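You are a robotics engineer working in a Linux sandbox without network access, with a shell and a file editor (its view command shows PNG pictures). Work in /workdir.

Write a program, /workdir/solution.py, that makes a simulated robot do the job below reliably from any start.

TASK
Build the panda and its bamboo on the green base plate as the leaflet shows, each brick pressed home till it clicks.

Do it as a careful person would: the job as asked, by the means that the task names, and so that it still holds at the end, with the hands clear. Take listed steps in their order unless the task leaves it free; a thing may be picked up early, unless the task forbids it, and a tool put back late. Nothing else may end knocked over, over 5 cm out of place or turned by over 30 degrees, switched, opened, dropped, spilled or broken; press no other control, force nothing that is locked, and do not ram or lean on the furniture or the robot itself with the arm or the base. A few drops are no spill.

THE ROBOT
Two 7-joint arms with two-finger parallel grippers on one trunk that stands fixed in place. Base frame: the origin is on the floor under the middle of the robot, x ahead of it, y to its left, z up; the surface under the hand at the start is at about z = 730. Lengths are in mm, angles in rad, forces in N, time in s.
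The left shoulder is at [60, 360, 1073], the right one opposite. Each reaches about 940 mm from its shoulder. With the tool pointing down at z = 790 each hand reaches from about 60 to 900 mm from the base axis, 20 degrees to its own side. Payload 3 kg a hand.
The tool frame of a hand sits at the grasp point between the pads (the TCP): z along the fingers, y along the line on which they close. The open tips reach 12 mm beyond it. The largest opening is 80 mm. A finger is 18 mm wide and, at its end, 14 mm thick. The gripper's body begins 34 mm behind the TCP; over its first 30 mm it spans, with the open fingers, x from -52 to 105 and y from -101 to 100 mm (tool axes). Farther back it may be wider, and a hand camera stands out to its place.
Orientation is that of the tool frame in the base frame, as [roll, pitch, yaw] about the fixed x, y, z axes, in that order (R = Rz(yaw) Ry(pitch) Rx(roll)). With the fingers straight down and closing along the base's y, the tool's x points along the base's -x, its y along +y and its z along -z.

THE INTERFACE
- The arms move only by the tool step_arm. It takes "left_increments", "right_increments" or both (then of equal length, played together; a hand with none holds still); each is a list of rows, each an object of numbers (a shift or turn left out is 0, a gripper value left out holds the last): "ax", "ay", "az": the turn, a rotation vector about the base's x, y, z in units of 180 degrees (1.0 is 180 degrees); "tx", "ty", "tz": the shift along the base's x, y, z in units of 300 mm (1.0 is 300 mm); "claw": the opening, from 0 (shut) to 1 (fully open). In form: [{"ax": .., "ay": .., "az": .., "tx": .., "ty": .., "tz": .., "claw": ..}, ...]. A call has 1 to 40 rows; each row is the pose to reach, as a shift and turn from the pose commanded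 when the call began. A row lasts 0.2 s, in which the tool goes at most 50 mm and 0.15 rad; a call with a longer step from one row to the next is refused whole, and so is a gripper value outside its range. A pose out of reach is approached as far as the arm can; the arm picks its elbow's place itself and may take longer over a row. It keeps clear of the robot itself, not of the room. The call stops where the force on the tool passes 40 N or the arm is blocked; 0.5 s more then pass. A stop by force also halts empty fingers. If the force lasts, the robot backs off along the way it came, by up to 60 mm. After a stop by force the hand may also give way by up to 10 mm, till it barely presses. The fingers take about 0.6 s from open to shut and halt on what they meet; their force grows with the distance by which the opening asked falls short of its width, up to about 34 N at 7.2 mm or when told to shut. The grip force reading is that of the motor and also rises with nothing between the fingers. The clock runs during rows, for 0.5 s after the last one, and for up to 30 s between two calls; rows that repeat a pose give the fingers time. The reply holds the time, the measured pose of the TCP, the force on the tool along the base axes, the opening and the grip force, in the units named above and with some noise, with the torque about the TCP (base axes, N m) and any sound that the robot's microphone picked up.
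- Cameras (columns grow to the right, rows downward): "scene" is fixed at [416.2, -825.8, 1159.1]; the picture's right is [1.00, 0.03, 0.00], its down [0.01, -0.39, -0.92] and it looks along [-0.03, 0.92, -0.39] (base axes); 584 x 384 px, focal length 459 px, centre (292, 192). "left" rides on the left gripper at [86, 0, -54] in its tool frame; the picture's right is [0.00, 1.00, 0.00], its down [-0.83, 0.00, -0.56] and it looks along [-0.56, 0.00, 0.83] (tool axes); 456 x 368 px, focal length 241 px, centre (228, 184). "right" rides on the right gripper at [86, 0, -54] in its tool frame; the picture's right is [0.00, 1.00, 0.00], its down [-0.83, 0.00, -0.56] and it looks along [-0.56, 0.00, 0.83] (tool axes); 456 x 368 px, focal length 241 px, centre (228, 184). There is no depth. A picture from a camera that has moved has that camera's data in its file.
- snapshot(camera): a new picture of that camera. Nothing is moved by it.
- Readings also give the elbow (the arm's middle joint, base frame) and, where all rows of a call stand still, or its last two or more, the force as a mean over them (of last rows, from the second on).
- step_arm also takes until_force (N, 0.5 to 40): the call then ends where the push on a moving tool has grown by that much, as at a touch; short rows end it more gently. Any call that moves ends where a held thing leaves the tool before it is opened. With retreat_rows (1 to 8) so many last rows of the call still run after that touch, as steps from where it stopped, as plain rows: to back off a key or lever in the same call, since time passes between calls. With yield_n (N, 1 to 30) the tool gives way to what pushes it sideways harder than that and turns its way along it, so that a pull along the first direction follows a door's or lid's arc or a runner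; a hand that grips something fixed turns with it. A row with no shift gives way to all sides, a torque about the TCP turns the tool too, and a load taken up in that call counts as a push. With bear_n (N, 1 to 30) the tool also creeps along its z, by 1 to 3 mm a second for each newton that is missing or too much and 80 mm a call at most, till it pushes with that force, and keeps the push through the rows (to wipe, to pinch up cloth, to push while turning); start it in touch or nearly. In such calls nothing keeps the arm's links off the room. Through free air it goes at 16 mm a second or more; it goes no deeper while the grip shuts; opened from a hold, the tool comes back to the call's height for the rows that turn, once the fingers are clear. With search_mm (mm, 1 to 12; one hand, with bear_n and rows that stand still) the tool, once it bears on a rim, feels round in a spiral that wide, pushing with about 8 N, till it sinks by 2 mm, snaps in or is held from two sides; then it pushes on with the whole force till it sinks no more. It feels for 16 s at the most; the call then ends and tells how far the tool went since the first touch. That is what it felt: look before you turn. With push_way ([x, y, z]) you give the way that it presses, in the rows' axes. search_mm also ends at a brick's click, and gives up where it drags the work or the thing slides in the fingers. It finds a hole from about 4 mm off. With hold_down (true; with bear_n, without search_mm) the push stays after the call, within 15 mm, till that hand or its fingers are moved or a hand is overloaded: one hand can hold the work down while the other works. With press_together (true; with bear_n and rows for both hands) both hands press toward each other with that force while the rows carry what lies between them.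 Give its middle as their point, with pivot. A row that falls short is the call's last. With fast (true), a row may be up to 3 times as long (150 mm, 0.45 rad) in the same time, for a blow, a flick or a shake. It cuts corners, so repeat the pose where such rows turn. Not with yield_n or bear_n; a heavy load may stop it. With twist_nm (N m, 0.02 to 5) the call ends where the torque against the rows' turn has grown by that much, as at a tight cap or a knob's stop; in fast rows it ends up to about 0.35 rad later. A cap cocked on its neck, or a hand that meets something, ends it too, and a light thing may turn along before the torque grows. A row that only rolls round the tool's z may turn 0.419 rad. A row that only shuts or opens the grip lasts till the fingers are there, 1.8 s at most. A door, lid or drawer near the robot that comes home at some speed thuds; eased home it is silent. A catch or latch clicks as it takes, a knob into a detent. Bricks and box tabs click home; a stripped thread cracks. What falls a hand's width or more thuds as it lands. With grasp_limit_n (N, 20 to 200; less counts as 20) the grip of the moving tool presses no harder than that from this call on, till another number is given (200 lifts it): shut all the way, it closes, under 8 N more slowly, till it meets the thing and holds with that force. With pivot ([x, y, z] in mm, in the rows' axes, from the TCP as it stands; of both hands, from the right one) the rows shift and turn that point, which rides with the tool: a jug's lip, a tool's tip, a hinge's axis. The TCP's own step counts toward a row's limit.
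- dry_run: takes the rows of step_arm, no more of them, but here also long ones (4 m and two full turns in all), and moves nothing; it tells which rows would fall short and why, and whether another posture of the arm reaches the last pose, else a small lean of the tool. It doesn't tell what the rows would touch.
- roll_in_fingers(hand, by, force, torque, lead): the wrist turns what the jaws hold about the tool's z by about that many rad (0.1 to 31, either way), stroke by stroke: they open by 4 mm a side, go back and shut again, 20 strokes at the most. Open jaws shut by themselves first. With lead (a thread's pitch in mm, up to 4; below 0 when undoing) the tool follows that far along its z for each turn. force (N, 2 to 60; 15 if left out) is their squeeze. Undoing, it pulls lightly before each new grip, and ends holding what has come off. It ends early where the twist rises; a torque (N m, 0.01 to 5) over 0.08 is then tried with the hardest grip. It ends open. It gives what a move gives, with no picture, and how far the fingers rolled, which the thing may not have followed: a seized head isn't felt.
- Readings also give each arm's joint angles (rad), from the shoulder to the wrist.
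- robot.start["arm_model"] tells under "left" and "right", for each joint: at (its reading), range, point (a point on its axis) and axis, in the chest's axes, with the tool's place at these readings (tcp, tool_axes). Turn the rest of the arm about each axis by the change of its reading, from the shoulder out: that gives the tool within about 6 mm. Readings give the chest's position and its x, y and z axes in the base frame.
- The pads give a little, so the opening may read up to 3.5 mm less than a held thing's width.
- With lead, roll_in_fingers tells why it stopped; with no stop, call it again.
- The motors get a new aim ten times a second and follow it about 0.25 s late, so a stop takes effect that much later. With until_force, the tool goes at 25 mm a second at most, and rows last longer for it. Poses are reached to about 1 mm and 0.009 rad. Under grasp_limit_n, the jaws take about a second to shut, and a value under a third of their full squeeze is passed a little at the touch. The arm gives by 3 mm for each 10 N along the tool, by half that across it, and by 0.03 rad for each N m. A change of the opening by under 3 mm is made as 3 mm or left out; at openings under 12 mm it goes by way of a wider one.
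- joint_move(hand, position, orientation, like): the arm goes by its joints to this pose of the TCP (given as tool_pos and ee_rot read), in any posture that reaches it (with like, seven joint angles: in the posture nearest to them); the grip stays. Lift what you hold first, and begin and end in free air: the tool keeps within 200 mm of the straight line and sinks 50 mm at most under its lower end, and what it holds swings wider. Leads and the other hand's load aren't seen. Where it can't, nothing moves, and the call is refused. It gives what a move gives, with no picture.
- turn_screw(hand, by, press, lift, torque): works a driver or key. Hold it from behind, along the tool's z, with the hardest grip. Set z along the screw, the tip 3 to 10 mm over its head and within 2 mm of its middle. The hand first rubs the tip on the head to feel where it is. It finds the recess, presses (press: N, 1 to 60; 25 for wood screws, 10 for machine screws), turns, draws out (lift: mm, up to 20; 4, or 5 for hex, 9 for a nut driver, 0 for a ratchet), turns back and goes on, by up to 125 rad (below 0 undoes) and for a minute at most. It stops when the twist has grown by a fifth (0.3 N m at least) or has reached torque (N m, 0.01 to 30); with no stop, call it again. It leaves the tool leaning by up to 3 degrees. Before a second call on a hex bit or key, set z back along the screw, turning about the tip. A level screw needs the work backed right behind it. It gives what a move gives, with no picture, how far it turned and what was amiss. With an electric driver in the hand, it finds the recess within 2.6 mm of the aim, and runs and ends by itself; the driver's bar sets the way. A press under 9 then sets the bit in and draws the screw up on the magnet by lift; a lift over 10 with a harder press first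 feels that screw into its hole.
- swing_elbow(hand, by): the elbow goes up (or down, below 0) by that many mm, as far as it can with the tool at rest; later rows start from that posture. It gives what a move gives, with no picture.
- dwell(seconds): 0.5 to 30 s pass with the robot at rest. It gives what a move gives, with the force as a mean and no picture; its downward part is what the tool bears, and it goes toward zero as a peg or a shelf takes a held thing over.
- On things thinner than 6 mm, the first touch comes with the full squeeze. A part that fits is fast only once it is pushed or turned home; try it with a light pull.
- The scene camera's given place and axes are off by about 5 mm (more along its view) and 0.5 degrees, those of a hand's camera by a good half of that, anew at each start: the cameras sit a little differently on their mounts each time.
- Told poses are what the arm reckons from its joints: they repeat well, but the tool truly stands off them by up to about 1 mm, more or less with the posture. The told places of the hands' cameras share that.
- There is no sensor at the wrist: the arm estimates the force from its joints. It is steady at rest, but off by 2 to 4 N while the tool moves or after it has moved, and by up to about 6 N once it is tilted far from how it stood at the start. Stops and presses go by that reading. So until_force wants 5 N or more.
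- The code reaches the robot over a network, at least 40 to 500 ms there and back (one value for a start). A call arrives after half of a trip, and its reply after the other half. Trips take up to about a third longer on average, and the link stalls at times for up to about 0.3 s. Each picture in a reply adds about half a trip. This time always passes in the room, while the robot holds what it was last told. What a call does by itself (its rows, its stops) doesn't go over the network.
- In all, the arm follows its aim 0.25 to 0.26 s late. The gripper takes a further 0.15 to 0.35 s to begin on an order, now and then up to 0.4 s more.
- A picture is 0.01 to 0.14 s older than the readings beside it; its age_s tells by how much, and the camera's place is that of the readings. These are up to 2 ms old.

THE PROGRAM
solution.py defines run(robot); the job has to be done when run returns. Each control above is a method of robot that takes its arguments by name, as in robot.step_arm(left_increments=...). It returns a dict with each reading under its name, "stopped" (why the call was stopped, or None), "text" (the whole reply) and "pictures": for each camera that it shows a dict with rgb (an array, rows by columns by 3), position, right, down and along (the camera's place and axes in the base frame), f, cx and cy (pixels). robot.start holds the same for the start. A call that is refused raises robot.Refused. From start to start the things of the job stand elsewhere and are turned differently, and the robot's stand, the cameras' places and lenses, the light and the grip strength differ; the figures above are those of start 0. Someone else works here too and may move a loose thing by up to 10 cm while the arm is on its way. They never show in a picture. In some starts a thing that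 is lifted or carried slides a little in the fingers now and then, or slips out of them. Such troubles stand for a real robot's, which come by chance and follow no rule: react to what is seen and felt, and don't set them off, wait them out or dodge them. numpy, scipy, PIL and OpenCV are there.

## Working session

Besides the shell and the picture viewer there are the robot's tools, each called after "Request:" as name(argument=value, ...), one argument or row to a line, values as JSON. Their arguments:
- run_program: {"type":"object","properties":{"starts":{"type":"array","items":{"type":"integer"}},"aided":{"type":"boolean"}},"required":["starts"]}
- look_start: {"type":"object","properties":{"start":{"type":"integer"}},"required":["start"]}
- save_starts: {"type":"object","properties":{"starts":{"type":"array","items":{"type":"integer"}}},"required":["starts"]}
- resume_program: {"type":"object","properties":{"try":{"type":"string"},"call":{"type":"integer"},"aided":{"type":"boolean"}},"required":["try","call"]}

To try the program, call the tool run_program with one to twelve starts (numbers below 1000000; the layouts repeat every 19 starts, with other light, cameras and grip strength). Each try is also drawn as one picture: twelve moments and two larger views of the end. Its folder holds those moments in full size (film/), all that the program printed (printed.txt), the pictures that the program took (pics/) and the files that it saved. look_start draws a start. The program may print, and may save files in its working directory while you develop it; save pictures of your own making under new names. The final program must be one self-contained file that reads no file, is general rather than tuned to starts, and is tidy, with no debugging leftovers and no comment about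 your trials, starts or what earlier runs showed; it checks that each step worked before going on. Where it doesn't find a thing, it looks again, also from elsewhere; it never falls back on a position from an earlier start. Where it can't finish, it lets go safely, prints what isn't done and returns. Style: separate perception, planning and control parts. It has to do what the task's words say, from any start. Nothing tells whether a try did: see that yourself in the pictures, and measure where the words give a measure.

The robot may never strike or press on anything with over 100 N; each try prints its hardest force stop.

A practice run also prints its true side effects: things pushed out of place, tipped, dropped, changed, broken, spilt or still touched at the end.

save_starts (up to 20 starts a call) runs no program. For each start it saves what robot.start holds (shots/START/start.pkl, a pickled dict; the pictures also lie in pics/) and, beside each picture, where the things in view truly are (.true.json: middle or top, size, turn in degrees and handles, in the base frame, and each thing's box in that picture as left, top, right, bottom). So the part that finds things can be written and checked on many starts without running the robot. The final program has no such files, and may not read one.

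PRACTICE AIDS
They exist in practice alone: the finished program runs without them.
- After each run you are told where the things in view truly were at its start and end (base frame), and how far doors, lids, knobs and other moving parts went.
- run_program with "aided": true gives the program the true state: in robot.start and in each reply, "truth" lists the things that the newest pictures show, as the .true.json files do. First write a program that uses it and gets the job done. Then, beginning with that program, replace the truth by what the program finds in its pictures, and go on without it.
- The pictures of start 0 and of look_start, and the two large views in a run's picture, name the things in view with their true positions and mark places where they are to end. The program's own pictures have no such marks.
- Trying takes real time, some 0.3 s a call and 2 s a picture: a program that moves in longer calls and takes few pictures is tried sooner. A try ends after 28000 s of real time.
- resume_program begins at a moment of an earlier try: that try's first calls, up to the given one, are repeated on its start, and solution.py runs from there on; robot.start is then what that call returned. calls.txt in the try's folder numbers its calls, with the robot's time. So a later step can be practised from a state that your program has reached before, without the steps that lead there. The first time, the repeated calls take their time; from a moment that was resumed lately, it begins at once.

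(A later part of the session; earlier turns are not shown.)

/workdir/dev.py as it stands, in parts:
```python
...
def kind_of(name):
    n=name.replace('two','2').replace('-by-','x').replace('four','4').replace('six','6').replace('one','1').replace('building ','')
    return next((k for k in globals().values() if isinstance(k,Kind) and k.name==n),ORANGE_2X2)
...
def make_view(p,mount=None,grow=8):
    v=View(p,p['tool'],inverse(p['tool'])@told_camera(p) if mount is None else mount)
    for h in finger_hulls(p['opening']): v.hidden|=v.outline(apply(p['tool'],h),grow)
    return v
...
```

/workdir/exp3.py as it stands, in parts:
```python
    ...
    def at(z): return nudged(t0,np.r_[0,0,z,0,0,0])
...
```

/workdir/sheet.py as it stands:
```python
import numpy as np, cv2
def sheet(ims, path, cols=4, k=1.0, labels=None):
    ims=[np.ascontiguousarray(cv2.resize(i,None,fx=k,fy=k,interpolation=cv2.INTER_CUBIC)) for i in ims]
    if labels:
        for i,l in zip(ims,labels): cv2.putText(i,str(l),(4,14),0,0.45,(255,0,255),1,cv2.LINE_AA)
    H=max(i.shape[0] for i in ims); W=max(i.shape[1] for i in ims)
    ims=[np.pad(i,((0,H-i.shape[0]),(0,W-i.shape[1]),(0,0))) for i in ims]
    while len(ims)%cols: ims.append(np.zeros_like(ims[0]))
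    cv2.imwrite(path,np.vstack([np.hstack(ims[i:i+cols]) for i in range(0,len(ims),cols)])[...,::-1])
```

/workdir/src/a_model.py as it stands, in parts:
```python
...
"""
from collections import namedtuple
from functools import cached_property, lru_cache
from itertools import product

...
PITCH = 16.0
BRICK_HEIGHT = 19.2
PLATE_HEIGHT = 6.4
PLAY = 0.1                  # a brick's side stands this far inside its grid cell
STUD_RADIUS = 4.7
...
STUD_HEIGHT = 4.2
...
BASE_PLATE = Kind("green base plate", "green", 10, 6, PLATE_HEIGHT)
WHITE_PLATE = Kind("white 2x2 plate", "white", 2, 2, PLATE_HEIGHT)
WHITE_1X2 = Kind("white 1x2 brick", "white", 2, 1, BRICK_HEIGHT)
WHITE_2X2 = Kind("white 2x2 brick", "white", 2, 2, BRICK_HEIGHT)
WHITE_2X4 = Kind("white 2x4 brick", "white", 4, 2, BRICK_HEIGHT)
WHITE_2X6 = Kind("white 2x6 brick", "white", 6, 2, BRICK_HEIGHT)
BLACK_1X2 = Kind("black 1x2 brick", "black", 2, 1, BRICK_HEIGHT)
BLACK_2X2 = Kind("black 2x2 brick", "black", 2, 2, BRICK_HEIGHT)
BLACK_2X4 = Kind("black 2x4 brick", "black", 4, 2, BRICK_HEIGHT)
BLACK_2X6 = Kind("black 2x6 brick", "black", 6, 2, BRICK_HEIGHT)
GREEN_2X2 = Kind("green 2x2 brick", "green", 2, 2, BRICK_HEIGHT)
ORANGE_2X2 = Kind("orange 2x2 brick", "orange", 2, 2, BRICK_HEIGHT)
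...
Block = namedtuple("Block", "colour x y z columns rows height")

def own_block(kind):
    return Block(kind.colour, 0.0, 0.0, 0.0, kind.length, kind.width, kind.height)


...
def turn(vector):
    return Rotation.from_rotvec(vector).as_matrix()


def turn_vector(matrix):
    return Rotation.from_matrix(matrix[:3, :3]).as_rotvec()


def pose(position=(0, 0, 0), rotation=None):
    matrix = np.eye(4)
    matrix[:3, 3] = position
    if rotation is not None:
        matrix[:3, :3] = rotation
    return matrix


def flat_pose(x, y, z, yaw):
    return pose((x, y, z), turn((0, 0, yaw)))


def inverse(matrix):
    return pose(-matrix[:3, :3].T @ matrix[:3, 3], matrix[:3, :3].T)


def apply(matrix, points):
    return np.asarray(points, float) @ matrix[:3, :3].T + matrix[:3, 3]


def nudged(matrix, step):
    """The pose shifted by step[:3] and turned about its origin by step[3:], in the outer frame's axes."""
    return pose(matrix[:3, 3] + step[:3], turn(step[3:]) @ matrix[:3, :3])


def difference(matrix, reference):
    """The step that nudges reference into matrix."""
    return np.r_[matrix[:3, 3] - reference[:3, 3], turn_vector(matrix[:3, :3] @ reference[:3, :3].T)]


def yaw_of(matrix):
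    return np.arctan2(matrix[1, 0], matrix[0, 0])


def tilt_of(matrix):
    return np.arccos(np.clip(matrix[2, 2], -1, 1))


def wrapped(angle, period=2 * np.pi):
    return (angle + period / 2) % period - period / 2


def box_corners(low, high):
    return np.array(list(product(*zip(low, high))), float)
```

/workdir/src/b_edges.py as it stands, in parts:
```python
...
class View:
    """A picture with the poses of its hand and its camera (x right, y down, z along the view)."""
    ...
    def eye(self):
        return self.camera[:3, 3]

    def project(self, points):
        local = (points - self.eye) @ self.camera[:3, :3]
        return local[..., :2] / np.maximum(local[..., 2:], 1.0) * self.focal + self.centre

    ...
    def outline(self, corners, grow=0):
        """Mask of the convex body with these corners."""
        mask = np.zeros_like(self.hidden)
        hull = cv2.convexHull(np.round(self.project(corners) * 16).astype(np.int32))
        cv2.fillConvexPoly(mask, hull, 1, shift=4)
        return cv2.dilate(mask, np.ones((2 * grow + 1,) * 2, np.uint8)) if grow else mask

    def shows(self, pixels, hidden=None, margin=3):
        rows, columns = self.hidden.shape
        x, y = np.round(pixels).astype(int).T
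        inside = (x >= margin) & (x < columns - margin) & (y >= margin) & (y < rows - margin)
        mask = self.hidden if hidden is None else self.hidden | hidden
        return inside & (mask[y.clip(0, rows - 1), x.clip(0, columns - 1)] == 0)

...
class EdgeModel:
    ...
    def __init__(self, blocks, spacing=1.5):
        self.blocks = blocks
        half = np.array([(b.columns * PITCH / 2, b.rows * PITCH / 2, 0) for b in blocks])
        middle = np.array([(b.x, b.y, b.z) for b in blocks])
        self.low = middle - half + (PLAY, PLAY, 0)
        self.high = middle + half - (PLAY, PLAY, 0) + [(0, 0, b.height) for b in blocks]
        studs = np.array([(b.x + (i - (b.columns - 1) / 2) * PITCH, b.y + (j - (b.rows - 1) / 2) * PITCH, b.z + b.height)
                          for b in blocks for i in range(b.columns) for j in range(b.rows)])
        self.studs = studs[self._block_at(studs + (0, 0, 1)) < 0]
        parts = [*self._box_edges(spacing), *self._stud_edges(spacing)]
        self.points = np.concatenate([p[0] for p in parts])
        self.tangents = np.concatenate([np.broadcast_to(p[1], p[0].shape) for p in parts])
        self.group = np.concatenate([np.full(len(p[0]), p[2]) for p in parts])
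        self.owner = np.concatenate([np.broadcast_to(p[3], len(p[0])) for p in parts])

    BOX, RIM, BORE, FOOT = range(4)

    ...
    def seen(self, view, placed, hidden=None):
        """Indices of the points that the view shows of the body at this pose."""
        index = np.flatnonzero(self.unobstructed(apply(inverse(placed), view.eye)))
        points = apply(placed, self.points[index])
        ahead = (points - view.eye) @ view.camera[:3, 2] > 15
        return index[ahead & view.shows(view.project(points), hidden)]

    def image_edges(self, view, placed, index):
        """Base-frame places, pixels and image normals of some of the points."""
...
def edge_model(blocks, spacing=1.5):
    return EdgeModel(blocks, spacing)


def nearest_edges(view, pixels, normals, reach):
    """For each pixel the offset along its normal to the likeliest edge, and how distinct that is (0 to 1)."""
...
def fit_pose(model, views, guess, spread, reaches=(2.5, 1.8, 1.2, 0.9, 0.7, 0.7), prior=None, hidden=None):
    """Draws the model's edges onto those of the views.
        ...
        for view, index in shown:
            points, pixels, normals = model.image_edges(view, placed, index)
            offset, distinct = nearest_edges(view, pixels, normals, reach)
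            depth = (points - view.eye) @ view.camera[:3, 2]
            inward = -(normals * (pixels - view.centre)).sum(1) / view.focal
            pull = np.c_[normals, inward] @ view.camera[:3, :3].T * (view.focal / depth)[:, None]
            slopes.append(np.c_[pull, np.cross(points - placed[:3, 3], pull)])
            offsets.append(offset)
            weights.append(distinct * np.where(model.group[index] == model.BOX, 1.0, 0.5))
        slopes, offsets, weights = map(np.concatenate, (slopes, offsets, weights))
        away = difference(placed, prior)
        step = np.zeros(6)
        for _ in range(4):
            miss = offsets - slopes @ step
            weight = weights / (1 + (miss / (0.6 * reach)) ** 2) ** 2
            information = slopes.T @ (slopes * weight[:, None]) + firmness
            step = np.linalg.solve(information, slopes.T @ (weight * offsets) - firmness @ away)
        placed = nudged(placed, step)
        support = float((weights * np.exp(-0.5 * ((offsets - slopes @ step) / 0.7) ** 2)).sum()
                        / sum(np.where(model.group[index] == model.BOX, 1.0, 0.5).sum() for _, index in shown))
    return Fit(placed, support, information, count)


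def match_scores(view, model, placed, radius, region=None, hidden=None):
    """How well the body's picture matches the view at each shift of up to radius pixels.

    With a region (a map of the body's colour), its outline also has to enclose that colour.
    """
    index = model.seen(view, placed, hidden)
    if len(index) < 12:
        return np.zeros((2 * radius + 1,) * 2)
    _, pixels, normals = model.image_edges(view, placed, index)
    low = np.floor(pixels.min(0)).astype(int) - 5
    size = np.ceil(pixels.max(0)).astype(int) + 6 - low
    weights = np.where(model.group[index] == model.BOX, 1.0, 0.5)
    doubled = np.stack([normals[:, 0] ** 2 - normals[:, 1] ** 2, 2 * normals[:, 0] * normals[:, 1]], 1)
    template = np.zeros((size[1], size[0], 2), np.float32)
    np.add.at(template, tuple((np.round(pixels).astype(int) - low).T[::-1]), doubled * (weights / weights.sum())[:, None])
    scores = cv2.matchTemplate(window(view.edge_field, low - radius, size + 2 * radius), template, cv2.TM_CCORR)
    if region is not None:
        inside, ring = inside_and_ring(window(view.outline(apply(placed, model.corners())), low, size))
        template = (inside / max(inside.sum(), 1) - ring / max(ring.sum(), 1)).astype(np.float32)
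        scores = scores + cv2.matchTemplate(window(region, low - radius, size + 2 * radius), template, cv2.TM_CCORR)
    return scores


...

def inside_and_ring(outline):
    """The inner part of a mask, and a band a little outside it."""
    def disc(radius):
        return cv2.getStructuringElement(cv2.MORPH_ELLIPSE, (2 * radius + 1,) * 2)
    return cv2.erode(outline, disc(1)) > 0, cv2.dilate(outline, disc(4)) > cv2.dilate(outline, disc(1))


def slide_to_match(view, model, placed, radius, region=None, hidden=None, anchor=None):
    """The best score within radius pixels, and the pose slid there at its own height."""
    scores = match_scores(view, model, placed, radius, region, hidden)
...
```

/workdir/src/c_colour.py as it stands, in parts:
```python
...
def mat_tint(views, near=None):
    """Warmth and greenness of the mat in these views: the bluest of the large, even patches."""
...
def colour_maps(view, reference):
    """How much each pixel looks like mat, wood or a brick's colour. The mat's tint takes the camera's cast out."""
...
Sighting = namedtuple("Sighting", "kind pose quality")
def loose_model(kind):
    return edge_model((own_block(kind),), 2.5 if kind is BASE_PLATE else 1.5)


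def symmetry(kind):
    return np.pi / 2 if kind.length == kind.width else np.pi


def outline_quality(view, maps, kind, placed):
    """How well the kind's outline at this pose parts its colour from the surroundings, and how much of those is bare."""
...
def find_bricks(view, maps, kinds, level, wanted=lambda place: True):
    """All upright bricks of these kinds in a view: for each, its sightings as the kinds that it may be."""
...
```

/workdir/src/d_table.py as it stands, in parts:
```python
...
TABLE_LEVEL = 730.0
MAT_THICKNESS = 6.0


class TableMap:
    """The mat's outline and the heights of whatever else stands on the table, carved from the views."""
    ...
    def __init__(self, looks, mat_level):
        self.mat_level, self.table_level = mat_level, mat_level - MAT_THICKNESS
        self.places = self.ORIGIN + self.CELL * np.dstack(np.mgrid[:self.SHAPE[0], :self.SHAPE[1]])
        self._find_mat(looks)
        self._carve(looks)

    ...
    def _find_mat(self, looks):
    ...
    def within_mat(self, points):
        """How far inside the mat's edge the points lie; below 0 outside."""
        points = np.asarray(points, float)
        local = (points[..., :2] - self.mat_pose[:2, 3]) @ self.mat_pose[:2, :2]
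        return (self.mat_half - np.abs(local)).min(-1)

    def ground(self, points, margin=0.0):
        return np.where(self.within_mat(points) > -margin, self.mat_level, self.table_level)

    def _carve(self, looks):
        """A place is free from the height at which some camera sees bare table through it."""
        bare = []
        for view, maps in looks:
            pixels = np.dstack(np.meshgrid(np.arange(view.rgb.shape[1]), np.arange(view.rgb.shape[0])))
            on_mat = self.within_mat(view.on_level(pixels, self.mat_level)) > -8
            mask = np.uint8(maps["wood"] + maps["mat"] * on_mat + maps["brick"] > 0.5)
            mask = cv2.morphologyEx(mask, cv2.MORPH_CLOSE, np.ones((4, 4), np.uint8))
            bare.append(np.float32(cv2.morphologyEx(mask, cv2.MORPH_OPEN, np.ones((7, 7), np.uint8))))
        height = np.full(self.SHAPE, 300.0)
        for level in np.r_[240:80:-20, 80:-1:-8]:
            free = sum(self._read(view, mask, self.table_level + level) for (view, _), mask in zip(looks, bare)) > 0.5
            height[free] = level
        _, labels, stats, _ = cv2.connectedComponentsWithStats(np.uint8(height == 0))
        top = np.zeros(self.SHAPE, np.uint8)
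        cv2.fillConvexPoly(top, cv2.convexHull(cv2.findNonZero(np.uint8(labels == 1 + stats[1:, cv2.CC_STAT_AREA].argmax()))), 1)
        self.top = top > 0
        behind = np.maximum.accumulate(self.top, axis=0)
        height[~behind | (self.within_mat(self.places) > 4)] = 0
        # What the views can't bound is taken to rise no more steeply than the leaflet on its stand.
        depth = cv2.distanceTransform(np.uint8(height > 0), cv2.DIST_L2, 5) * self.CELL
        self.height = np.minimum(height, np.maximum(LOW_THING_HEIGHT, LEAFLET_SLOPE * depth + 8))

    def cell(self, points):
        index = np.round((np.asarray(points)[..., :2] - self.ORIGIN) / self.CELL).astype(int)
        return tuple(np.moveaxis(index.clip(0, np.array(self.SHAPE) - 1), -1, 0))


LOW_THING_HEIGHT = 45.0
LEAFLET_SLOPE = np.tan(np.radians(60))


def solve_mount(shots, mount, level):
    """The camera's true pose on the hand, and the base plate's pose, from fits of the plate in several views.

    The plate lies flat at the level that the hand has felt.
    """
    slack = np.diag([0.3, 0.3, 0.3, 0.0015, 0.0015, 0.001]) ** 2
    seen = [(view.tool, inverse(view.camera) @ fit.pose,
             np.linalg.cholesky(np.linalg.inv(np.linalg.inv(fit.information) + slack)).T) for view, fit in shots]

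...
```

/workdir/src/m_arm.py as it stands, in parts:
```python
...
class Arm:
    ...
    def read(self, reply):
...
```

```bash
cd /workdir
python3 - <<'EOF'
s=open('src/a_model.py').read()
s=s.replace('''def own_block(kind):
    return Block(kind.colour, 0.0, 0.0, 0.0, kind.length, kind.width, kind.height)
''','''# A brick's place in the leaflet: its first stud from the plate's left and from its front, its layer,
# and whether its length runs from front to back.
Seat = namedtuple("Seat", "step kind column row layer crosswise", defaults=[False])
LEAFLET = (
    Seat(2, WHITE_2X2, 2, 3, 0),
    Seat(3, BLACK_2X4, 0, 1, 0, True), Seat(3, BLACK_2X4, 4, 1, 0, True),
    Seat(4, WHITE_2X4, 1, 3, 1), Seat(4, WHITE_PLATE, 0, 1, 1), Seat(4, WHITE_PLATE, 4, 1, 1),
    Seat(5, BLACK_2X6, 0, 3, 2),
    Seat(6, WHITE_2X6, 0, 3, 3),
    Seat(7, WHITE_2X2, 2, 3, 4), Seat(7, BLACK_1X2, 1, 3, 4, True), Seat(7, BLACK_1X2, 4, 3, 4, True),
    Seat(8, WHITE_1X2, 0, 3, 4, True), Seat(8, WHITE_1X2, 5, 3, 4, True),
    Seat(9, WHITE_2X6, 0, 3, 5),
    Seat(10, BLACK_2X2, 0, 3, 6), Seat(10, BLACK_2X2, 4, 3, 6),
    Seat(11, GREEN_2X2, 8, 1, 0), Seat(11, ORANGE_2X2, 8, 1, 1), Seat(11, GREEN_2X2, 8, 1, 2),
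)
BRICK_KINDS = sorted({seat.kind for seat in LEAFLET})


def own_block(kind):
    return Block(kind.colour, 0.0, 0.0, 0.0, kind.length, kind.width, kind.height)


def seat_block(seat):
    """The seated brick in the base plate's frame."""
    kind = seat.kind
    columns, rows = (kind.width, kind.length) if seat.crosswise else (kind.length, kind.width)
    return Block(kind.colour, (seat.column + (columns - BASE_PLATE.length) / 2) * PITCH,
                 (seat.row + (rows - BASE_PLATE.width) / 2) * PITCH, PLATE_HEIGHT + seat.layer * BRICK_HEIGHT,
                 columns, rows, kind.height)


def seat_pose(seat):
    block = seat_block(seat)
    return flat_pose(block.x, block.y, block.z, np.pi / 2 * seat.crosswise)


def build_blocks(seats):
    return (own_block(BASE_PLATE), *map(seat_block, seats))


def half_size(kind):
    return np.array([kind.length, kind.width]) * PITCH / 2


def symmetry(kind):
    return np.pi / 2 if kind.length == kind.width else np.pi
''')
s=s.replace('''def difference(matrix, reference):''','''def raised(matrix, height):
    return pose((0, 0, height)) @ matrix


def difference(matrix, reference):''')
open('src/a_model.py','w').write(s)

s=open('src/c_colour.py').read()
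s=s.replace('''def symmetry(kind):
    return np.pi / 2 if kind.length == kind.width else np.pi


''','')
open('src/c_colour.py','w').write(s)

s=open('src/b_edges.py').read()
s=s.replace('''        mask = self.hidden if hidden is None else self.hidden | hidden
''','''        mask = self.hidden if hidden is None else hidden
''')
s=s.replace('''        self.owner = np.concatenate([np.broadcast_to(p[3], len(p[0])) for p in parts])
''','''        self.owner = np.concatenate([np.broadcast_to(p[3], len(p[0])) for p in parts])
        self.weight = np.where(self.group == self.BOX, 1.0, 0.5)
''')
s=s.replace("weights.append(distinct * np.where(model.group[index] == model.BOX, 1.0, 0.5))","weights.append(distinct * model.weight[index])")
s=s.replace("""                        / sum(np.where(model.group[index] == model.BOX, 1.0, 0.5).sum() for _, index in shown))""","""                        / sum(model.weight[index].sum() for _, index in shown))""")
s=s.replace('''    weights = np.where(model.group[index] == model.BOX, 1.0, 0.5)
    doubled = np.stack([normals[:, 0] ** 2 - normals[:, 1] ** 2, 2 * normals[:, 0] * normals[:, 1]], 1)
    template = np.zeros((size[1], size[0], 2), np.float32)
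    np.add.at(template, tuple((np.round(pixels).astype(int) - low).T[::-1]), doubled * (weights / weights.sum())[:, None])
''','''    template = np.zeros((size[1], size[0], 2), np.float32)
    np.add.at(template, tuple((np.round(pixels).astype(int) - low).T[::-1]), doubled(normals, model.weight[index]))
''')
s=s.replace('''def match_scores(view''','''def doubled(normals, weights):
    """Normals as the edge field holds them, with weights that add up to 1."""
    x, y = normals.T
    return np.stack([x * x - y * y, 2 * x * y], 1) * (weights / weights.sum())[:, None]


def best_match(view, model, placed, sweeps, pivot, hidden=None):
    """Of the poses round placed, the one whose edges lie best on the view's.

    Each sweep holds a step (shift and turn about the pivot) and how many of them to go to either side.
    """
    index = model.seen(view, placed, hidden)
    if len(index) < 12:
        return placed
    index = index[::1 + len(index) // 400]
    points, _, normals = model.image_edges(view, placed, index)
    counts = np.array(list(product(*(range(-count, count + 1) for _, count in sweeps))))
    steps = counts @ np.array([step for step, _ in sweeps])
    moved = (points - pivot) @ turn(steps[:, 3:]).transpose(0, 2, 1) + pivot + steps[:, None, :3]
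    field = cv2.remap(cv2.GaussianBlur(view.edge_field, (0, 0), 0.9), view.project(moved).astype(np.float32), None,
                      cv2.INTER_LINEAR)
    step = steps[(field * doubled(normals, model.weight[index])).sum((1, 2)).argmax()]
    return nudged(pose(pivot), step) @ pose(-pivot) @ placed


def match_scores(view''')
open('src/b_edges.py','w').write(s)

s=open('src/d_table.py').read()
s=s.replace('''        height[~behind | (self.within_mat(self.places) > 4)] = 0
''','''        on_mat = self.within_mat(self.places) > 4
        height[~behind | on_mat | ~np.maximum.accumulate(on_mat.any(1))[:, None]] = 0
''')
s=s.replace('''        self.height = np.minimum(height, np.maximum(LOW_THING_HEIGHT, LEAFLET_SLOPE * depth + 8))
''','''        self.height = np.minimum(height, np.maximum(LOW_THING_HEIGHT, LEAFLET_SLOPE * depth + 8))

    def resting_poses(self, kind, placed):
        """The ways in which an upright brick may lie here: flat on the mat or table, or aslant over the mat's edge."""
        (x, y, _), yaw = placed[:3, 3], yaw_of(placed)
        corners = self.within_mat(apply(flat_pose(x, y, 0, yaw), box_corners((*-half_size(kind), 0), (*half_size(kind), 0))))
        middle = self.within_mat((x, y))
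        poses = []
        if middle > -8:
            poses.append(flat_pose(x, y, self.mat_level, yaw))
        if corners.max() < 8:
            poses.append(flat_pose(x, y, self.table_level, yaw))
        if middle < 8 and corners.max() > -5:
            inward = np.array([self.within_mat((x + 1, y)) - middle, self.within_mat((x, y + 1)) - middle, 0])
            slope = MAT_THICKNESS / max(-corners.min(), 16)
            level = self.table_level + slope * (middle - corners.min())
            poses.append(nudged(flat_pose(x, y, level, yaw), np.r_[0, 0, 0, slope * np.cross(inward, (0, 0, 1))]))
        return poses
''')
open('src/d_table.py','w').write(s)
EOF
cat > src/e_locate.py <<'EOF'
# ======================================================================================
# Perception: close looks at a loose brick, a held brick and the build
# ======================================================================================

X, Y, Z, ABOUT_X, ABOUT_Y, ABOUT_Z = np.eye(6)


def middle_of(kind, placed):
    return apply(placed, (0, 0, kind.height / 2))


def is_aslant(placed):
    return tilt_of(placed) > 0.04


def settle_loose(views, table, kind, guess, search=False):
    """The kind's best fit to the views among its resting poses near the guess."""
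    model, fits = loose_model(kind), []
    for rest in table.resting_poses(kind, guess):
        start = rest
        if search:
            start = best_match(views[0], model, rest, [(X, 8), (Y, 8), (0.03 * ABOUT_Z, 5)], middle_of(kind, rest))
        aslant = is_aslant(rest)
        spread = [4, 4, 2, 0.06, 0.06, 0.1] if aslant else [4, 4, 0.3, 0.002, 0.002, 0.1]
        fit = fit_pose(model, views, start, spread)
        fits.append(fit._replace(support=fit.support - 0.03 * aslant))
    return max(fits, key=lambda fit: fit.support)


def identify_loose(view, table, brick):
    """The likeliest kind and pose of a brick in a close view of the place where it was sighted."""
    sightings = []
    for kind, sighting in brick.sightings.items():
        fit = settle_loose([view], table, kind, sighting.pose, search=True)
        sightings.append(Sighting(kind, fit.pose, fit.support))
    return max(sightings, key=lambda sighting: sighting.quality)


def locate_held(view, kind, held):
    """The fit of the brick between the fingers. It can have slid and turned only in the plane of the pads."""
    model, expected = loose_model(kind), view.tool @ held
    axes = np.kron(np.eye(2), view.tool[:3, :3])
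    nothing = np.zeros_like(view.hidden)

    def fit_from(guess, pitch_spread):
        firmness = axes @ np.diag(np.array([2, 0.5, 2, 0.004, pitch_spread, 0.006]) ** -2.0) @ axes.T
        return fit_pose(model, [view], guess, firmness, hidden=nothing)

    middle = middle_of(kind, expected)
    ray = (middle - view.eye) / np.linalg.norm(middle - view.eye)
    sweeps = [(np.r_[1.5 * ray, 0, 0, 0], 6), (np.r_[0.6 * np.cross(ray, view.tool[:3, 1]), 0, 0, 0], 16),
              (axes @ ABOUT_Y * 0.05, 6)]
    slid = fit_from(best_match(view, model, expected, sweeps, middle, nothing), 0.05)
    shifted = fit_from(nudged(expected, np.r_[middle_of(kind, slid.pose) - middle, 0, 0, 0]), 0.001)
    still = fit_from(expected, 0.001)
    return max((still, 0.0), (shifted, 0.02), (slid, 0.07), key=lambda pair: pair[0].support - pair[1])[0]


def edge_support(view, model, placed, chosen, hidden=None):
    """The share of the chosen points in sight that lie on an edge, and their number."""
    index = model.seen(view, placed, hidden)
    index = index[chosen[index]]
    if not len(index):
        return 0.0, 0
    offset, distinct = nearest_edges(view, *model.image_edges(view, placed, index)[1:], 1.0)
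    return float((distinct * np.exp(-0.5 * offset ** 2)).mean()), len(index)


def locate_build(view, seats, plate, hidden=None, reach=5):
    """The fit of the base plate with the bricks on it, or None where it isn't within reach mm of that pose."""
    model = edge_model(build_blocks(seats))
    sweeps = [(X * reach / 5, 5), (Y * reach / 5, 5), (0.0025 * reach * ABOUT_Z, 4)]
    guess = best_match(view, model, plate, sweeps, plate[:3, 3], hidden)
    fit = fit_pose(model, [view], guess, [3, 3, 1, 0.002, 0.002, 0.03], hidden=hidden)
    # The studs also fit a whole pitch to the side; the outline doesn't.
    outlines = [edge_support(view, model, fit.pose @ pose(PITCH * np.array(shift)), model.group == model.BOX, hidden)[0]
                for shift in ((0, 0, 0), (1, 0, 0), (-1, 0, 0), (0, 1, 0), (0, -1, 0))]
    return fit if fit.support > 0.4 and outlines[0] > max(outlines[1:]) - 0.05 else None


# ======================================================================================
# Perception: what is known of the scene
# ======================================================================================

class LooseBrick:
    """A brick on the table, with a sighting for each kind that it may be."""

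    def __init__(self, sightings):
        self.sightings = {s.kind: s for s in sightings}
        self.kind, self.pose, self.quality = max(sightings, key=lambda s: s.quality)

    def overlaps(self, other):
        return any((np.abs(apply(inverse(a.pose), b.pose[:3, 3])[:2]) < half_size(a.kind) + 4).all()
                   for a, b in ((self, other), (other, self)))


class Scene:
    """The table, the loose bricks, and the base plate with the bricks seated so far."""

    def __init__(self):
        self.level = TABLE_LEVEL + MAT_THICKNESS
        self.table = None
        self.plate = None
        self.seats = ()
        self.loose = []

    def find_plate(self, looks):
        found = [sightings[0] for view, maps in looks for sightings in find_bricks(view, maps, [BASE_PLATE], self.level)]
        best = max(found, key=lambda sighting: sighting.quality, default=None)
        if best is not None and best.quality > 1.0:
            self.set_plate(best.pose)
        return self.plate is not None

    def set_plate(self, placed):
        self.plate = flat_pose(*placed[:2, 3], self.level, yaw_of(placed))

    def build_outline(self, view, grow=2):
        model = edge_model(build_blocks(self.seats))
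        return np.max([view.outline(apply(self.plate, model.corners(i)), grow) for i in range(len(model.blocks))], 0)

    def take_stock(self, looks):
        """Finds the loose bricks in these views. They replace those that the views should have shown."""
        kinds = sorted({seat.kind for seat in LEAFLET[len(self.seats):]})
        sighted = []
        for view, maps in looks:
            build = self.build_outline(view)
            maps["brick"] = np.float32(build)
            outside = {name: values * (1 - build) for name, values in maps.items()}
            for sightings in find_bricks(view, outside, kinds, self.level - 1, lambda at: self.table.within_mat(at) > -150):
                if sightings[0].quality > 1.05:
                    sighted.append(LooseBrick([s for s in sightings if s.quality > sightings[0].quality - 0.35]))
                    corners = apply(sightings[0].pose, loose_model(sightings[0].kind).corners())
                    maps["brick"] += view.outline(corners, grow=3) * (sightings[0].quality > 1.15)
        bricks = []
        for brick in sorted(sighted, key=lambda brick: -brick.quality):
            if not any(brick.overlaps(other) for other in bricks):
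                bricks.append(brick)
        views = [view for view, _ in looks]
        bricks = [LooseBrick([Sighting(s.kind, fit.pose, s.quality + fit.support) for s in brick.sightings.values()
                              for fit in [settle_loose(views, self.table, s.kind, s.pose)]]) for brick in bricks]

        def in_sight(brick):
            corners = apply(brick.pose, loose_model(brick.kind).corners())
            return any(view.shows(view.project(corners), view.hidden | self.build_outline(view), 8).all() for view in views)
        self.loose = bricks + [old for old in self.loose if not in_sight(old) and not any(map(old.overlaps, bricks))]
EOF
cat > t.py <<'EOF'
from dev import *
for d in sorted(glob.glob('runs/00[78]_*'))[:7]:
    P,T=pickle.load(open(d+'/pics.pkl','rb')); looks=[]
    for side in ('left','right'):
        V=[make_view(p,grow=3) for p in P if p['side']==side and p['tag']=='survey']
        ref=mat_tint(V); looks+=[(v,colour_maps(v,ref)) for v in V]
    t=time.time(); S=Scene(); print(S.find_plate(looks),S.plate[:3,3],time.time()-t)
    for v,m in looks: m['brick']=0*m['mat']
    S.table=TableMap(looks,S.level); S.take_stock(looks); print(d,len(S.loose),time.time()-t)
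    T=[t for t in T if ('brick' in t['name'] or 'building' in t['name'])]
    for b in S.loose:
        t=min(T,key=lambda t:np.linalg.norm(t['centre'][:2]-b.pose[:2,3])); e=middle_of(b.kind,b.pose)+[0,0,2.3]-t['centre']
        if b.kind!=kind_of(t['name']) or abs(e).max()>4 or t['tilt']>2 or is_aslant(b.pose): print('  ',b.kind.name,b.pose[:3,3],'%.2f'%b.quality,round(np.degrees(tilt_of(b.pose))),len(b.sightings),'|',t['name'] if b.kind!=kind_of(t['name']) else '',t['tilt'],e)
EOF
python3 t.py
```

```text
True [517.79  53.48 736.  ] 4.022437572479248
runs/007_start0 19 18.39579677581787
   green 2x2 brick [ 518.37 -352.99  735.8 ] 2.32 0 1 | white two-by-six brick 0 [-94.63 -65.99  -0.3 ]
   white 2x4 brick [610.52 466.22 740.09] 2.15 4 2 |  0 [-1.    3.51  3.97]
   black 2x2 brick [291.97 319.69 736.05] 2.09 0 1 | white one-by-two brick 0 [ -8.03 -67.31  -0.05]
   green 2x2 brick [ 641.58 -168.98  736.07] 2.11 0 1 | white two-by-six brick 0 [ 28.58 118.02  -0.03]
   white 2x2 plate [340.02 543.04 730.02] 2.17 0 2 | white two-by-two brick 0 [-0.98 10.04 -6.48]
   white 2x2 plate [520.77 479.45 739.37] 2.03 11 3 |  12 [-1.23  3.07  4.81]
   white 2x2 plate [649.45 284.   736.5 ] 1.98 11 3 |  12 [-0.96  4.    2.94]
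   orange 2x2 brick [400.06 432.99 736.09] 1.90 0 1 | black one-by-two brick 0 [-91.94  22.99  -0.01]
True [402.1   88.23 736.  ] 3.623880386352539
runs/007_start11 19 18.582529067993164
   green 2x2 brick [ 362.61 -290.84  735.95] 2.43 0 1 | white two-by-six brick 0 [  1.61 -81.84  -0.15]
   orange 2x2 brick [353.41 433.62 736.1 ] 2.17 0 1 | white two-by-two building plate 0 [-74.59  57.62   7.  ]
   green 2x2 brick [ 595.84 -119.59  732.95] 2.01 11 1 | black two-by-four brick 0 [  41.6  -117.33   -3.32]
   black 2x2 brick [599.5   76.48 735.85] 1.92 11 1 |  11 [0.24 2.08 1.58]
   black 2x2 brick [452.44 506.42 736.02] 1.92 0 2 | white two-by-four brick 0 [-71.56   6.42  -0.08]
True [ 470.31 -133.37  736.  ] 4.281175851821899
runs/008_start12 20 21.418115615844727
   white 2x6 brick [ 670.65 -454.86  735.87] 2.14 0 2 |  0 [ 0.65  4.14 -0.23]
   green 2x2 brick [ 682.17 -310.21  735.81] 2.14 0 1 | black two-by-four brick 0 [-44.83 -87.21  -0.29]
   green 2x2 brick [ 457.43 -386.    735.98] 2.15 0 1 | white two-by-two brick 0 [-38.57  51.    -0.12]
   white 1x2 brick [392.92 109.92 736.17] 1.99 0 2 |  0 [-4.08  3.92  0.07]
   white 2x2 plate [537.85 379.4  735.24] 1.92 13 3 |  15 [-2.93  4.07  0.66]
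   orange 2x2 brick [477.53 309.46 736.19] 1.84 0 1 | white two-by-two brick 14 [ 28.53 -65.53   1.09]
   white 2x2 plate [451.31 379.53 735.33] 1.69 13 3 | white two-by-two brick 14 [ 2.27  5.28 -6.26]
   black 1x2 brick [530.44 449.16 729.98] 1.29 0 2 | white two-by-two building plate 15 [-10.56  73.16   1.88]
True [523.73  31.62 736.  ] 3.721325159072876
runs/008_start2 19 17.499869108200073
   green 2x2 brick [ 550.26 -377.03  736.18] 2.30 0 1 | white two-by-two brick 0 [  5.26 -96.03   0.08]
   green 2x2 brick [ 643.2  -228.84  736.29] 2.31 0 1 | white one-by-two brick 0 [ 62.2  -42.84   0.19]
   orange 2x2 brick [402.12 314.39 735.96] 2.09 0 1 | white one-by-two brick 0 [-75.88 -55.61  -0.14]
   white 2x2 plate [417.75 421.41 735.09] 2.07 17 2 |  19 [-2.27 -0.67 -0.55]
   black 1x2 brick [740.61  18.13 736.  ] 1.95 0 2 | black two-by-two brick 13 [-8.39 -0.87  1.9 ]
True [665.8   31.07 736.  ] 3.183265209197998
runs/008_start6 19 18.026066303253174
   green 2x2 brick [ 673.13 -362.85  736.05] 2.18 0 1 | white two-by-two brick 0 [ 64.13 -31.85  -0.05]
   black 2x4 brick [706.23 -86.63 736.03] 1.99 0 2 |  0 [12.23  0.37 -0.07]
   white 1x2 brick [ 755.52 -235.64  736.01] 1.99 0 1 |  0 [ 4.52 -0.64 -0.09]
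   white 2x6 brick [ 763.99 -333.46  736.02] 1.99 0 4 |  0 [ 4.99 -0.46 -0.08]
   white 2x2 brick [549.28 476.31 735.  ] 1.95 11 3 |  13 [ 0.51 -1.87  0.73]
   black 1x2 brick [439.25 475.15 731.35] 1.91 12 1 |  14 [-0.3  -1.94 -2.95]
   black 2x2 brick [633.24 471.86 730.9 ] 1.81 14 2 |  16 [-0.73 -1.8  -3.49]
   black 2x2 brick [789.59 102.98 735.86] 1.64 23 2 |  20 [-0.7  -0.96  0.02]
True [ 579.08 -130.44  736.  ] 2.6721205711364746
runs/008_start7 19 16.721404790878296
   white 2x4 brick [765.69 355.55 734.65] 2.20 5 4 |  6 [-1.52 -0.35  1.51]
   black 2x2 brick [424.05 435.61 735.59] 2.08 8 2 |  9 [-1.79 -1.03  2.39]
   black 1x2 brick [740.57 136.02 734.86] 1.89 17 1 |  18 [-2.66 -0.19  0.35]
True [406.71 -71.2  736.  ] 2.717599391937256
runs/008_start9 19 17.397144079208374
   white 1x2 brick [270.36 385.69 735.97] 2.19 0 1 |  0 [ 2.36  6.69 -0.13]
   white 2x4 brick [533.47 436.78 736.24] 2.03 0 2 |  0 [2.47 4.78 0.14]
   green 2x2 brick [240.32 -74.   736.02] 2.14 0 1 | black two-by-four brick 0 [-53.68 -76.    -0.08]
   white 2x2 plate [562.04 225.22 736.03] 2.05 0 3 |  0 [1.04 4.22 0.53]
   green 2x2 brick [ 457.99 -346.12  735.6 ] 2.14 0 1 | white two-by-two brick 0 [ 75.99 -12.12  -0.5 ]
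   black 2x2 brick [357.45 399.04 735.98] 1.98 0 1 | white one-by-two brick 0 [89.45 20.04 -0.12]
   orange 2x2 brick [297.71 475.24 735.99] 1.98 0 1 | black one-by-two brick 0 [50.71 28.24 -0.11]
   white 2x2 plate [393.58 490.02 735.17] 2.06 9 3 |  9 [2.56 3.51 1.64]
   black 1x2 brick [248.4  452.17 736.  ] 1.90 0 1 |  0 [ 1.4   5.17 -0.1 ]
   white 2x2 brick [465.09 492.03 736.28] 1.89 9 3 |  12 [2.94 3.53 3.06]
```

```bash
cd /workdir && python3 - <<'EOF'
s=open('src/e_locate.py').read()
s=s.replace("sighted.append(LooseBrick([s for s in sightings if s.quality > sightings[0].quality - 0.35]))",
"""sighted.append(LooseBrick([s for s in sightings if s.quality > sightings[0].quality - 0.35
                                               or s.kind.length == sightings[0].kind.length]))""")
open('src/e_locate.py','w').write(s)
EOF
cat > src/h_path.py <<'EOF'
# ======================================================================================
# Planning: the hand's shape, the room round it, and paths
# ======================================================================================

FULL_OPENING = 80.0
TIP_REACH = 12.0            # of the fingertips beyond the TCP
FINGER_WIDTH = 18.0
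FINGER_THICKNESS = 14.0
WRIST_DISTANCE = 210.0      # from the TCP back to the wrist's joints
POINTING_DOWN = np.diag([-1.0, 1.0, -1.0])
ROW_SHIFT, ROW_TURN = 46.0, 0.142


def box_surface(low, high, spacing):
    axes = [np.linspace(a, b, int(np.ceil((b - a) / spacing)) + 1) for a, b in zip(low, high)]
    grid = np.stack(np.meshgrid(*axes), -1).reshape(-1, 3)
    return grid[((grid == low) | (grid == high)).any(1)]


HAND_BODY = np.concatenate([
    box_surface((-32, -101, -107), (32, 101, -34), 12),     # the gripper
    box_surface((-54, -45, -93), (-32, 45, -52), 12),       # its connector box
    box_surface((32, -24, -110), (110, 24, -36), 12),       # the camera on its bracket
    box_surface((-50, -50, -300), (50, 50, -107), 20),      # the wrist
])


@lru_cache(maxsize=None)
def finger_points(narrow, wide):
    """The space that the fingers sweep between two openings, in the tool frame."""
    finger = np.r_[box_surface((-FINGER_WIDTH / 2, narrow / 2, -9), (FINGER_WIDTH / 2, wide / 2 + FINGER_THICKNESS, TIP_REACH), 4),
                   box_surface((-10, narrow / 2 + 4, -34), (10, wide / 2 + 26, -12), 8)]
    return np.r_[finger, finger * (1, -1, 1)]


def finger_hulls(opening):
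    """Corners of the pads and of the shanks above them, in the tool frame."""
    hulls = []
    for side in (np.array([1, 1, 1]), np.array([1, -1, 1])):
        inner = opening / 2
        hulls.append(side * box_corners((-9, inner, -9), (9, inner + FINGER_THICKNESS, TIP_REACH)))
        hulls.append(side * np.r_[box_corners((-9, inner + 6, -9), (9, inner + 16, -6)),
                                  box_corners((-11, inner, -45), (11, inner + 28, -32))])
    return hulls


def hand_rotation(yaw, lean=0.0, roll=0.0):
    """Fingers down, the camera behind them as seen along yaw; a lean tips the wrist away from the camera's side."""
    return turn((0, 0, yaw)) @ turn((0, lean, 0)) @ turn((roll, 0, 0)) @ POINTING_DOWN


class Room:
    """What a hand has to stay above: the table with its things, the loose bricks and the build."""

    def __init__(self, scene, without=None):
        self.table = scene.table
        self.boxes = []
        for block in build_blocks(scene.seats):
            placed, half = scene.plate @ pose((block.x, block.y, 0)), np.array([block.columns, block.rows]) * PITCH / 2
            top = scene.level + block.z + block.height
            self.boxes += [(placed, half - PLAY, top), (placed, half - PITCH / 2 + STUD_RADIUS, top + STUD_HEIGHT)]
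        for brick in scene.loose:
            if brick is not without:
                corners = apply(brick.pose, loose_model(brick.kind).corners())
                placed = flat_pose(*corners.mean(0), yaw_of(brick.pose))
                half = np.abs(apply(inverse(placed), corners)[:, :2]).max(0)
                self.boxes.append((placed, half + 3, corners[:, 2].max() + 1))

    def headroom(self, points, margin):
        """By how much the lowest of the points clears all that comes within the margin of it sideways."""
        floor = np.maximum(self.table.ground(points, margin + 1.5), self.table.tops(points, margin + 4))
        middle = points[:, :2].mean(0)
        radius = np.linalg.norm(points[:, :2] - middle, axis=1).max() + 2 * margin
        for placed, half, top in self.boxes:
            if np.linalg.norm(placed[:2, 3] - middle) < radius + np.linalg.norm(half):
                over = (np.abs((points[:, :2] - placed[:2, 3]) @ placed[:2, :2]) < half + margin).all(1)
                floor[over] = np.maximum(floor[over], top)
        return float((points[:, 2] - floor).min())

    def admits(self, tool, narrow, wide):
        """Whether the hand can come straight down to this pose and work its fingers there."""
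        return (self.headroom(apply(tool, finger_points(narrow, wide)), 0.8) > 0.3
                and self.headroom(apply(tool, HAND_BODY), 4) > 4)


def unwound(arm, tool):
    """A pose as position, tilt and yaw; the yaw is counted as the wrist has to turn, round its middle position."""
    _, _, z, w = Rotation.from_matrix(tool[:3, :3] @ POINTING_DOWN).as_quat()
    middle = easy_yaw(arm, tool[:3, 3])
    yaw = middle + wrapped(2 * np.arctan2(z, w) - middle)
    return np.r_[tool[:3, 3], turn_vector(turn((0, 0, -yaw)) @ tool[:3, :3] @ POINTING_DOWN), yaw]


def wound(state):
    return pose(state[:3], turn((0, 0, state[6])) @ turn(state[3:6]) @ POINTING_DOWN)


def easy_yaw(arm, position):
    x, y = position[:2] - arm.shoulder[:2]
    return np.arctan2(y, x) - arm.sign * np.pi / 4


def strain(arm, tool):
    """A rough cost of a pose for the arm: 0 where it is at ease, infinite where it can't be reached."""
    wrist = apply(tool, (0, 0, -WRIST_DISTANCE)) - arm.shoulder
    near, far = np.linalg.norm(wrist[:2]), np.linalg.norm(wrist)
    twist = abs(unwound(arm, tool)[6] - easy_yaw(arm, tool[:3, 3]))
    if near < 235 or far > 880 or twist > 2.95:
        return np.inf
    return max(0, 290 - near) / 25 + max(0, far - 790) / 25 + max(0, twist - 2.2) * 3


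def efforts(states):
    """How many rows each stretch between the states takes."""
    change = np.diff(states, axis=0)
    return np.maximum(np.linalg.norm(change[:, :3], axis=1) / ROW_SHIFT,
                      (np.linalg.norm(change[:, 3:6], axis=1) + np.abs(change[:, 6])) / ROW_TURN)


def rows_along(states):
    """Poses for the rows along a line of states, with a gentle start and end."""
    done = np.r_[0, np.cumsum(efforts(states) + 1e-9)]
    count = int(np.ceil(done[-1]))
    shares = np.arange(1, count + 1) / count if count < 2 else np.r_[np.arange(0.5, count) / count, 1]
    return [wound(state) for state in np.stack([np.interp(shares * done[-1], done, column) for column in states.T], 1)]


def plan_route(arm, room, start, goal, load):
    """Rows that go up from start, across low over all that is in the way, and down to goal."""
    ends = np.array([unwound(arm, start), unwound(arm, goal)])
    states = np.linspace(*ends, int(efforts(ends)[0] * 2.5) + 2)
    outward = states[:, :2] - arm.shoulder[:2]
    radii = np.linalg.norm(outward, axis=1)
    least = np.linspace(*np.minimum(radii[[0, -1]], 330), len(states))
    states[:, :2] += outward * np.maximum(least / radii - 1, 0)[:, None]
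    if room is None:
        needed = np.full(len(states), ends[:, 2].max())
    else:
        shape = np.r_[HAND_BODY, load]
        needed = np.array([state[2] + 9 - room.headroom(apply(wound(state), shape), 12) for state in states])
    way = np.r_[0, np.cumsum(np.linalg.norm(np.diff(states[:, :2], axis=0), axis=1) + 100 * np.abs(np.diff(states[:, 6])))]
    apart = np.abs(way[:, None] - way)
    floor = (needed - np.maximum(apart - 35, 0)).max(1)
    states[:, 2] = np.maximum.reduce([floor, np.full(len(states), ends[:, 2].min()),
                                      ends[0, 2] - apart[0], ends[1, 2] - apart[-1]])
    legs = [np.array([ends[0], states[0]]), states, np.array([states[-1], ends[1]])]
    return [row for leg in legs if efforts(leg).sum() > 0.01 for row in rows_along(leg)] or [goal]
EOF
python3 - <<'EOF'
s=open('/workdir/src/d_table.py').read()
s=s.replace('''    def cell(self, points):
        index = np.round((np.asarray(points)[..., :2] - self.ORIGIN) / self.CELL).astype(int)
        return tuple(np.moveaxis(index.clip(0, np.array(self.SHAPE) - 1), -1, 0))
''','''    def tops(self, points, margin):
        """The level of the highest thing beside the mat that comes within the margin of each point."""
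        cells = round(margin / self.CELL)
        if cells not in self._widened:
            self._widened[cells] = cv2.dilate(self.height, disc(cells))
        index = np.round((points[:, :2] - self.ORIGIN) / self.CELL).astype(int).clip(0, np.array(self.SHAPE) - 1)
        return self.table_level + self._widened[cells][tuple(index.T)]
''')
s=s.replace('''        self._find_mat(looks)
''','''        self._widened = {}
        self._find_mat(looks)
''')
s=s.replace('''

LOW_THING_HEIGHT = 45.0
LEAFLET_SLOPE = np.tan(np.radians(60))
''','')
s=s.replace('''MAT_THICKNESS = 6.0
''','''MAT_THICKNESS = 6.0
LOW_THING_HEIGHT = 45.0
LEAFLET_SLOPE = np.tan(np.radians(60))
''')
s=s.replace('''maps["mat"] * on_mat + maps["brick"] > 0.5''','''maps["mat"] * on_mat + maps.get("brick", 0) > 0.5''')
open('/workdir/src/d_table.py','w').write(s)
s=open('/workdir/src/b_edges.py').read()
s=s.replace('''def inside_and_ring(outline):
    """The inner part of a mask, and a band a little outside it."""
    def disc(radius):
        return cv2.getStructuringElement(cv2.MORPH_ELLIPSE, (2 * radius + 1,) * 2)
''','''def disc(radius):
    return cv2.getStructuringElement(cv2.MORPH_ELLIPSE, (2 * radius + 1,) * 2)


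def inside_and_ring(outline):
    """The inner part of a mask, and a band a little outside it."""
''')
open('/workdir/src/b_edges.py','w').write(s)
EOF
cat > src/i_grips.py <<'EOF'
# ======================================================================================
# Planning: grips
# ======================================================================================

PICK_GAP = 5.5              # between each open finger and the brick to be picked
RELEASE_GAP = 4.0

# tool: the hand's pose in the brick's frame; width: of the brick between the fingers.
Grip = namedtuple("Grip", "tool width cost")
# A brick is taken with the hand at pick, its fingers open this far.
Move = namedtuple("Move", "arm brick pick width opening")


def tip_height(kind):
    """Of the fingertips over a held brick's underside: clear of the studs round a brick, low on a thin plate."""
    return 7.5 if kind.height == BRICK_HEIGHT else 0.9


def make_grip(kind, quarter, lean=0.0, offset=0.0, roll=0.0, skew=0.0):
    """A grip with the camera on one of the brick's four sides, or None where the brick is too wide that way."""
    length, width = 2 * half_size(kind)[::-1 if quarter % 2 else 1]
    if width + 2 * PICK_GAP > FULL_OPENING or abs(offset) > length / 2 - 4:
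        return None
    yaw = quarter * np.pi / 2
    rotation = hand_rotation(yaw + skew, lean, roll)
    pad_depth = (kind.height - tip_height(kind)) / 2
    height = tip_height(kind) + pad_depth * np.cos(lean) + FINGER_WIDTH / 2 * abs(np.sin(lean))
    pad = np.array([offset * np.cos(yaw), offset * np.sin(yaw), height])
    cost = 3 * abs(lean) + 6 * abs(roll) + 4 * abs(skew) + abs(offset) / 10 + width / 100
    return Grip(pose(pad - rotation[:, 2] * (TIP_REACH - pad_depth), rotation), width, cost)


def seat_grips(scene, seat):
    """The grips with which a brick can be pressed onto its seat. The camera should see much of the build."""
    room, target = Room(scene), scene.plate @ seat_pose(seat)
    leans = (0, -12, -16, 15) if seat.kind.height == BRICK_HEIGHT else (0,)
    grips = []
    for quarter, lean, offset in product(range(4), np.radians(leans), (0, 3, -3)):
        grip = make_grip(seat.kind, quarter, lean, offset)
        if grip and room.admits(target @ grip.tool, grip.width, grip.width + 2 * RELEASE_GAP):
            camera_side = (seat_pose(seat) @ grip.tool)[:2, 0]
            grips.append(grip._replace(cost=grip.cost + max(0, camera_side @ seat_pose(seat)[:2, 3]) / 200))
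    return grips


def turned_alike(kind):
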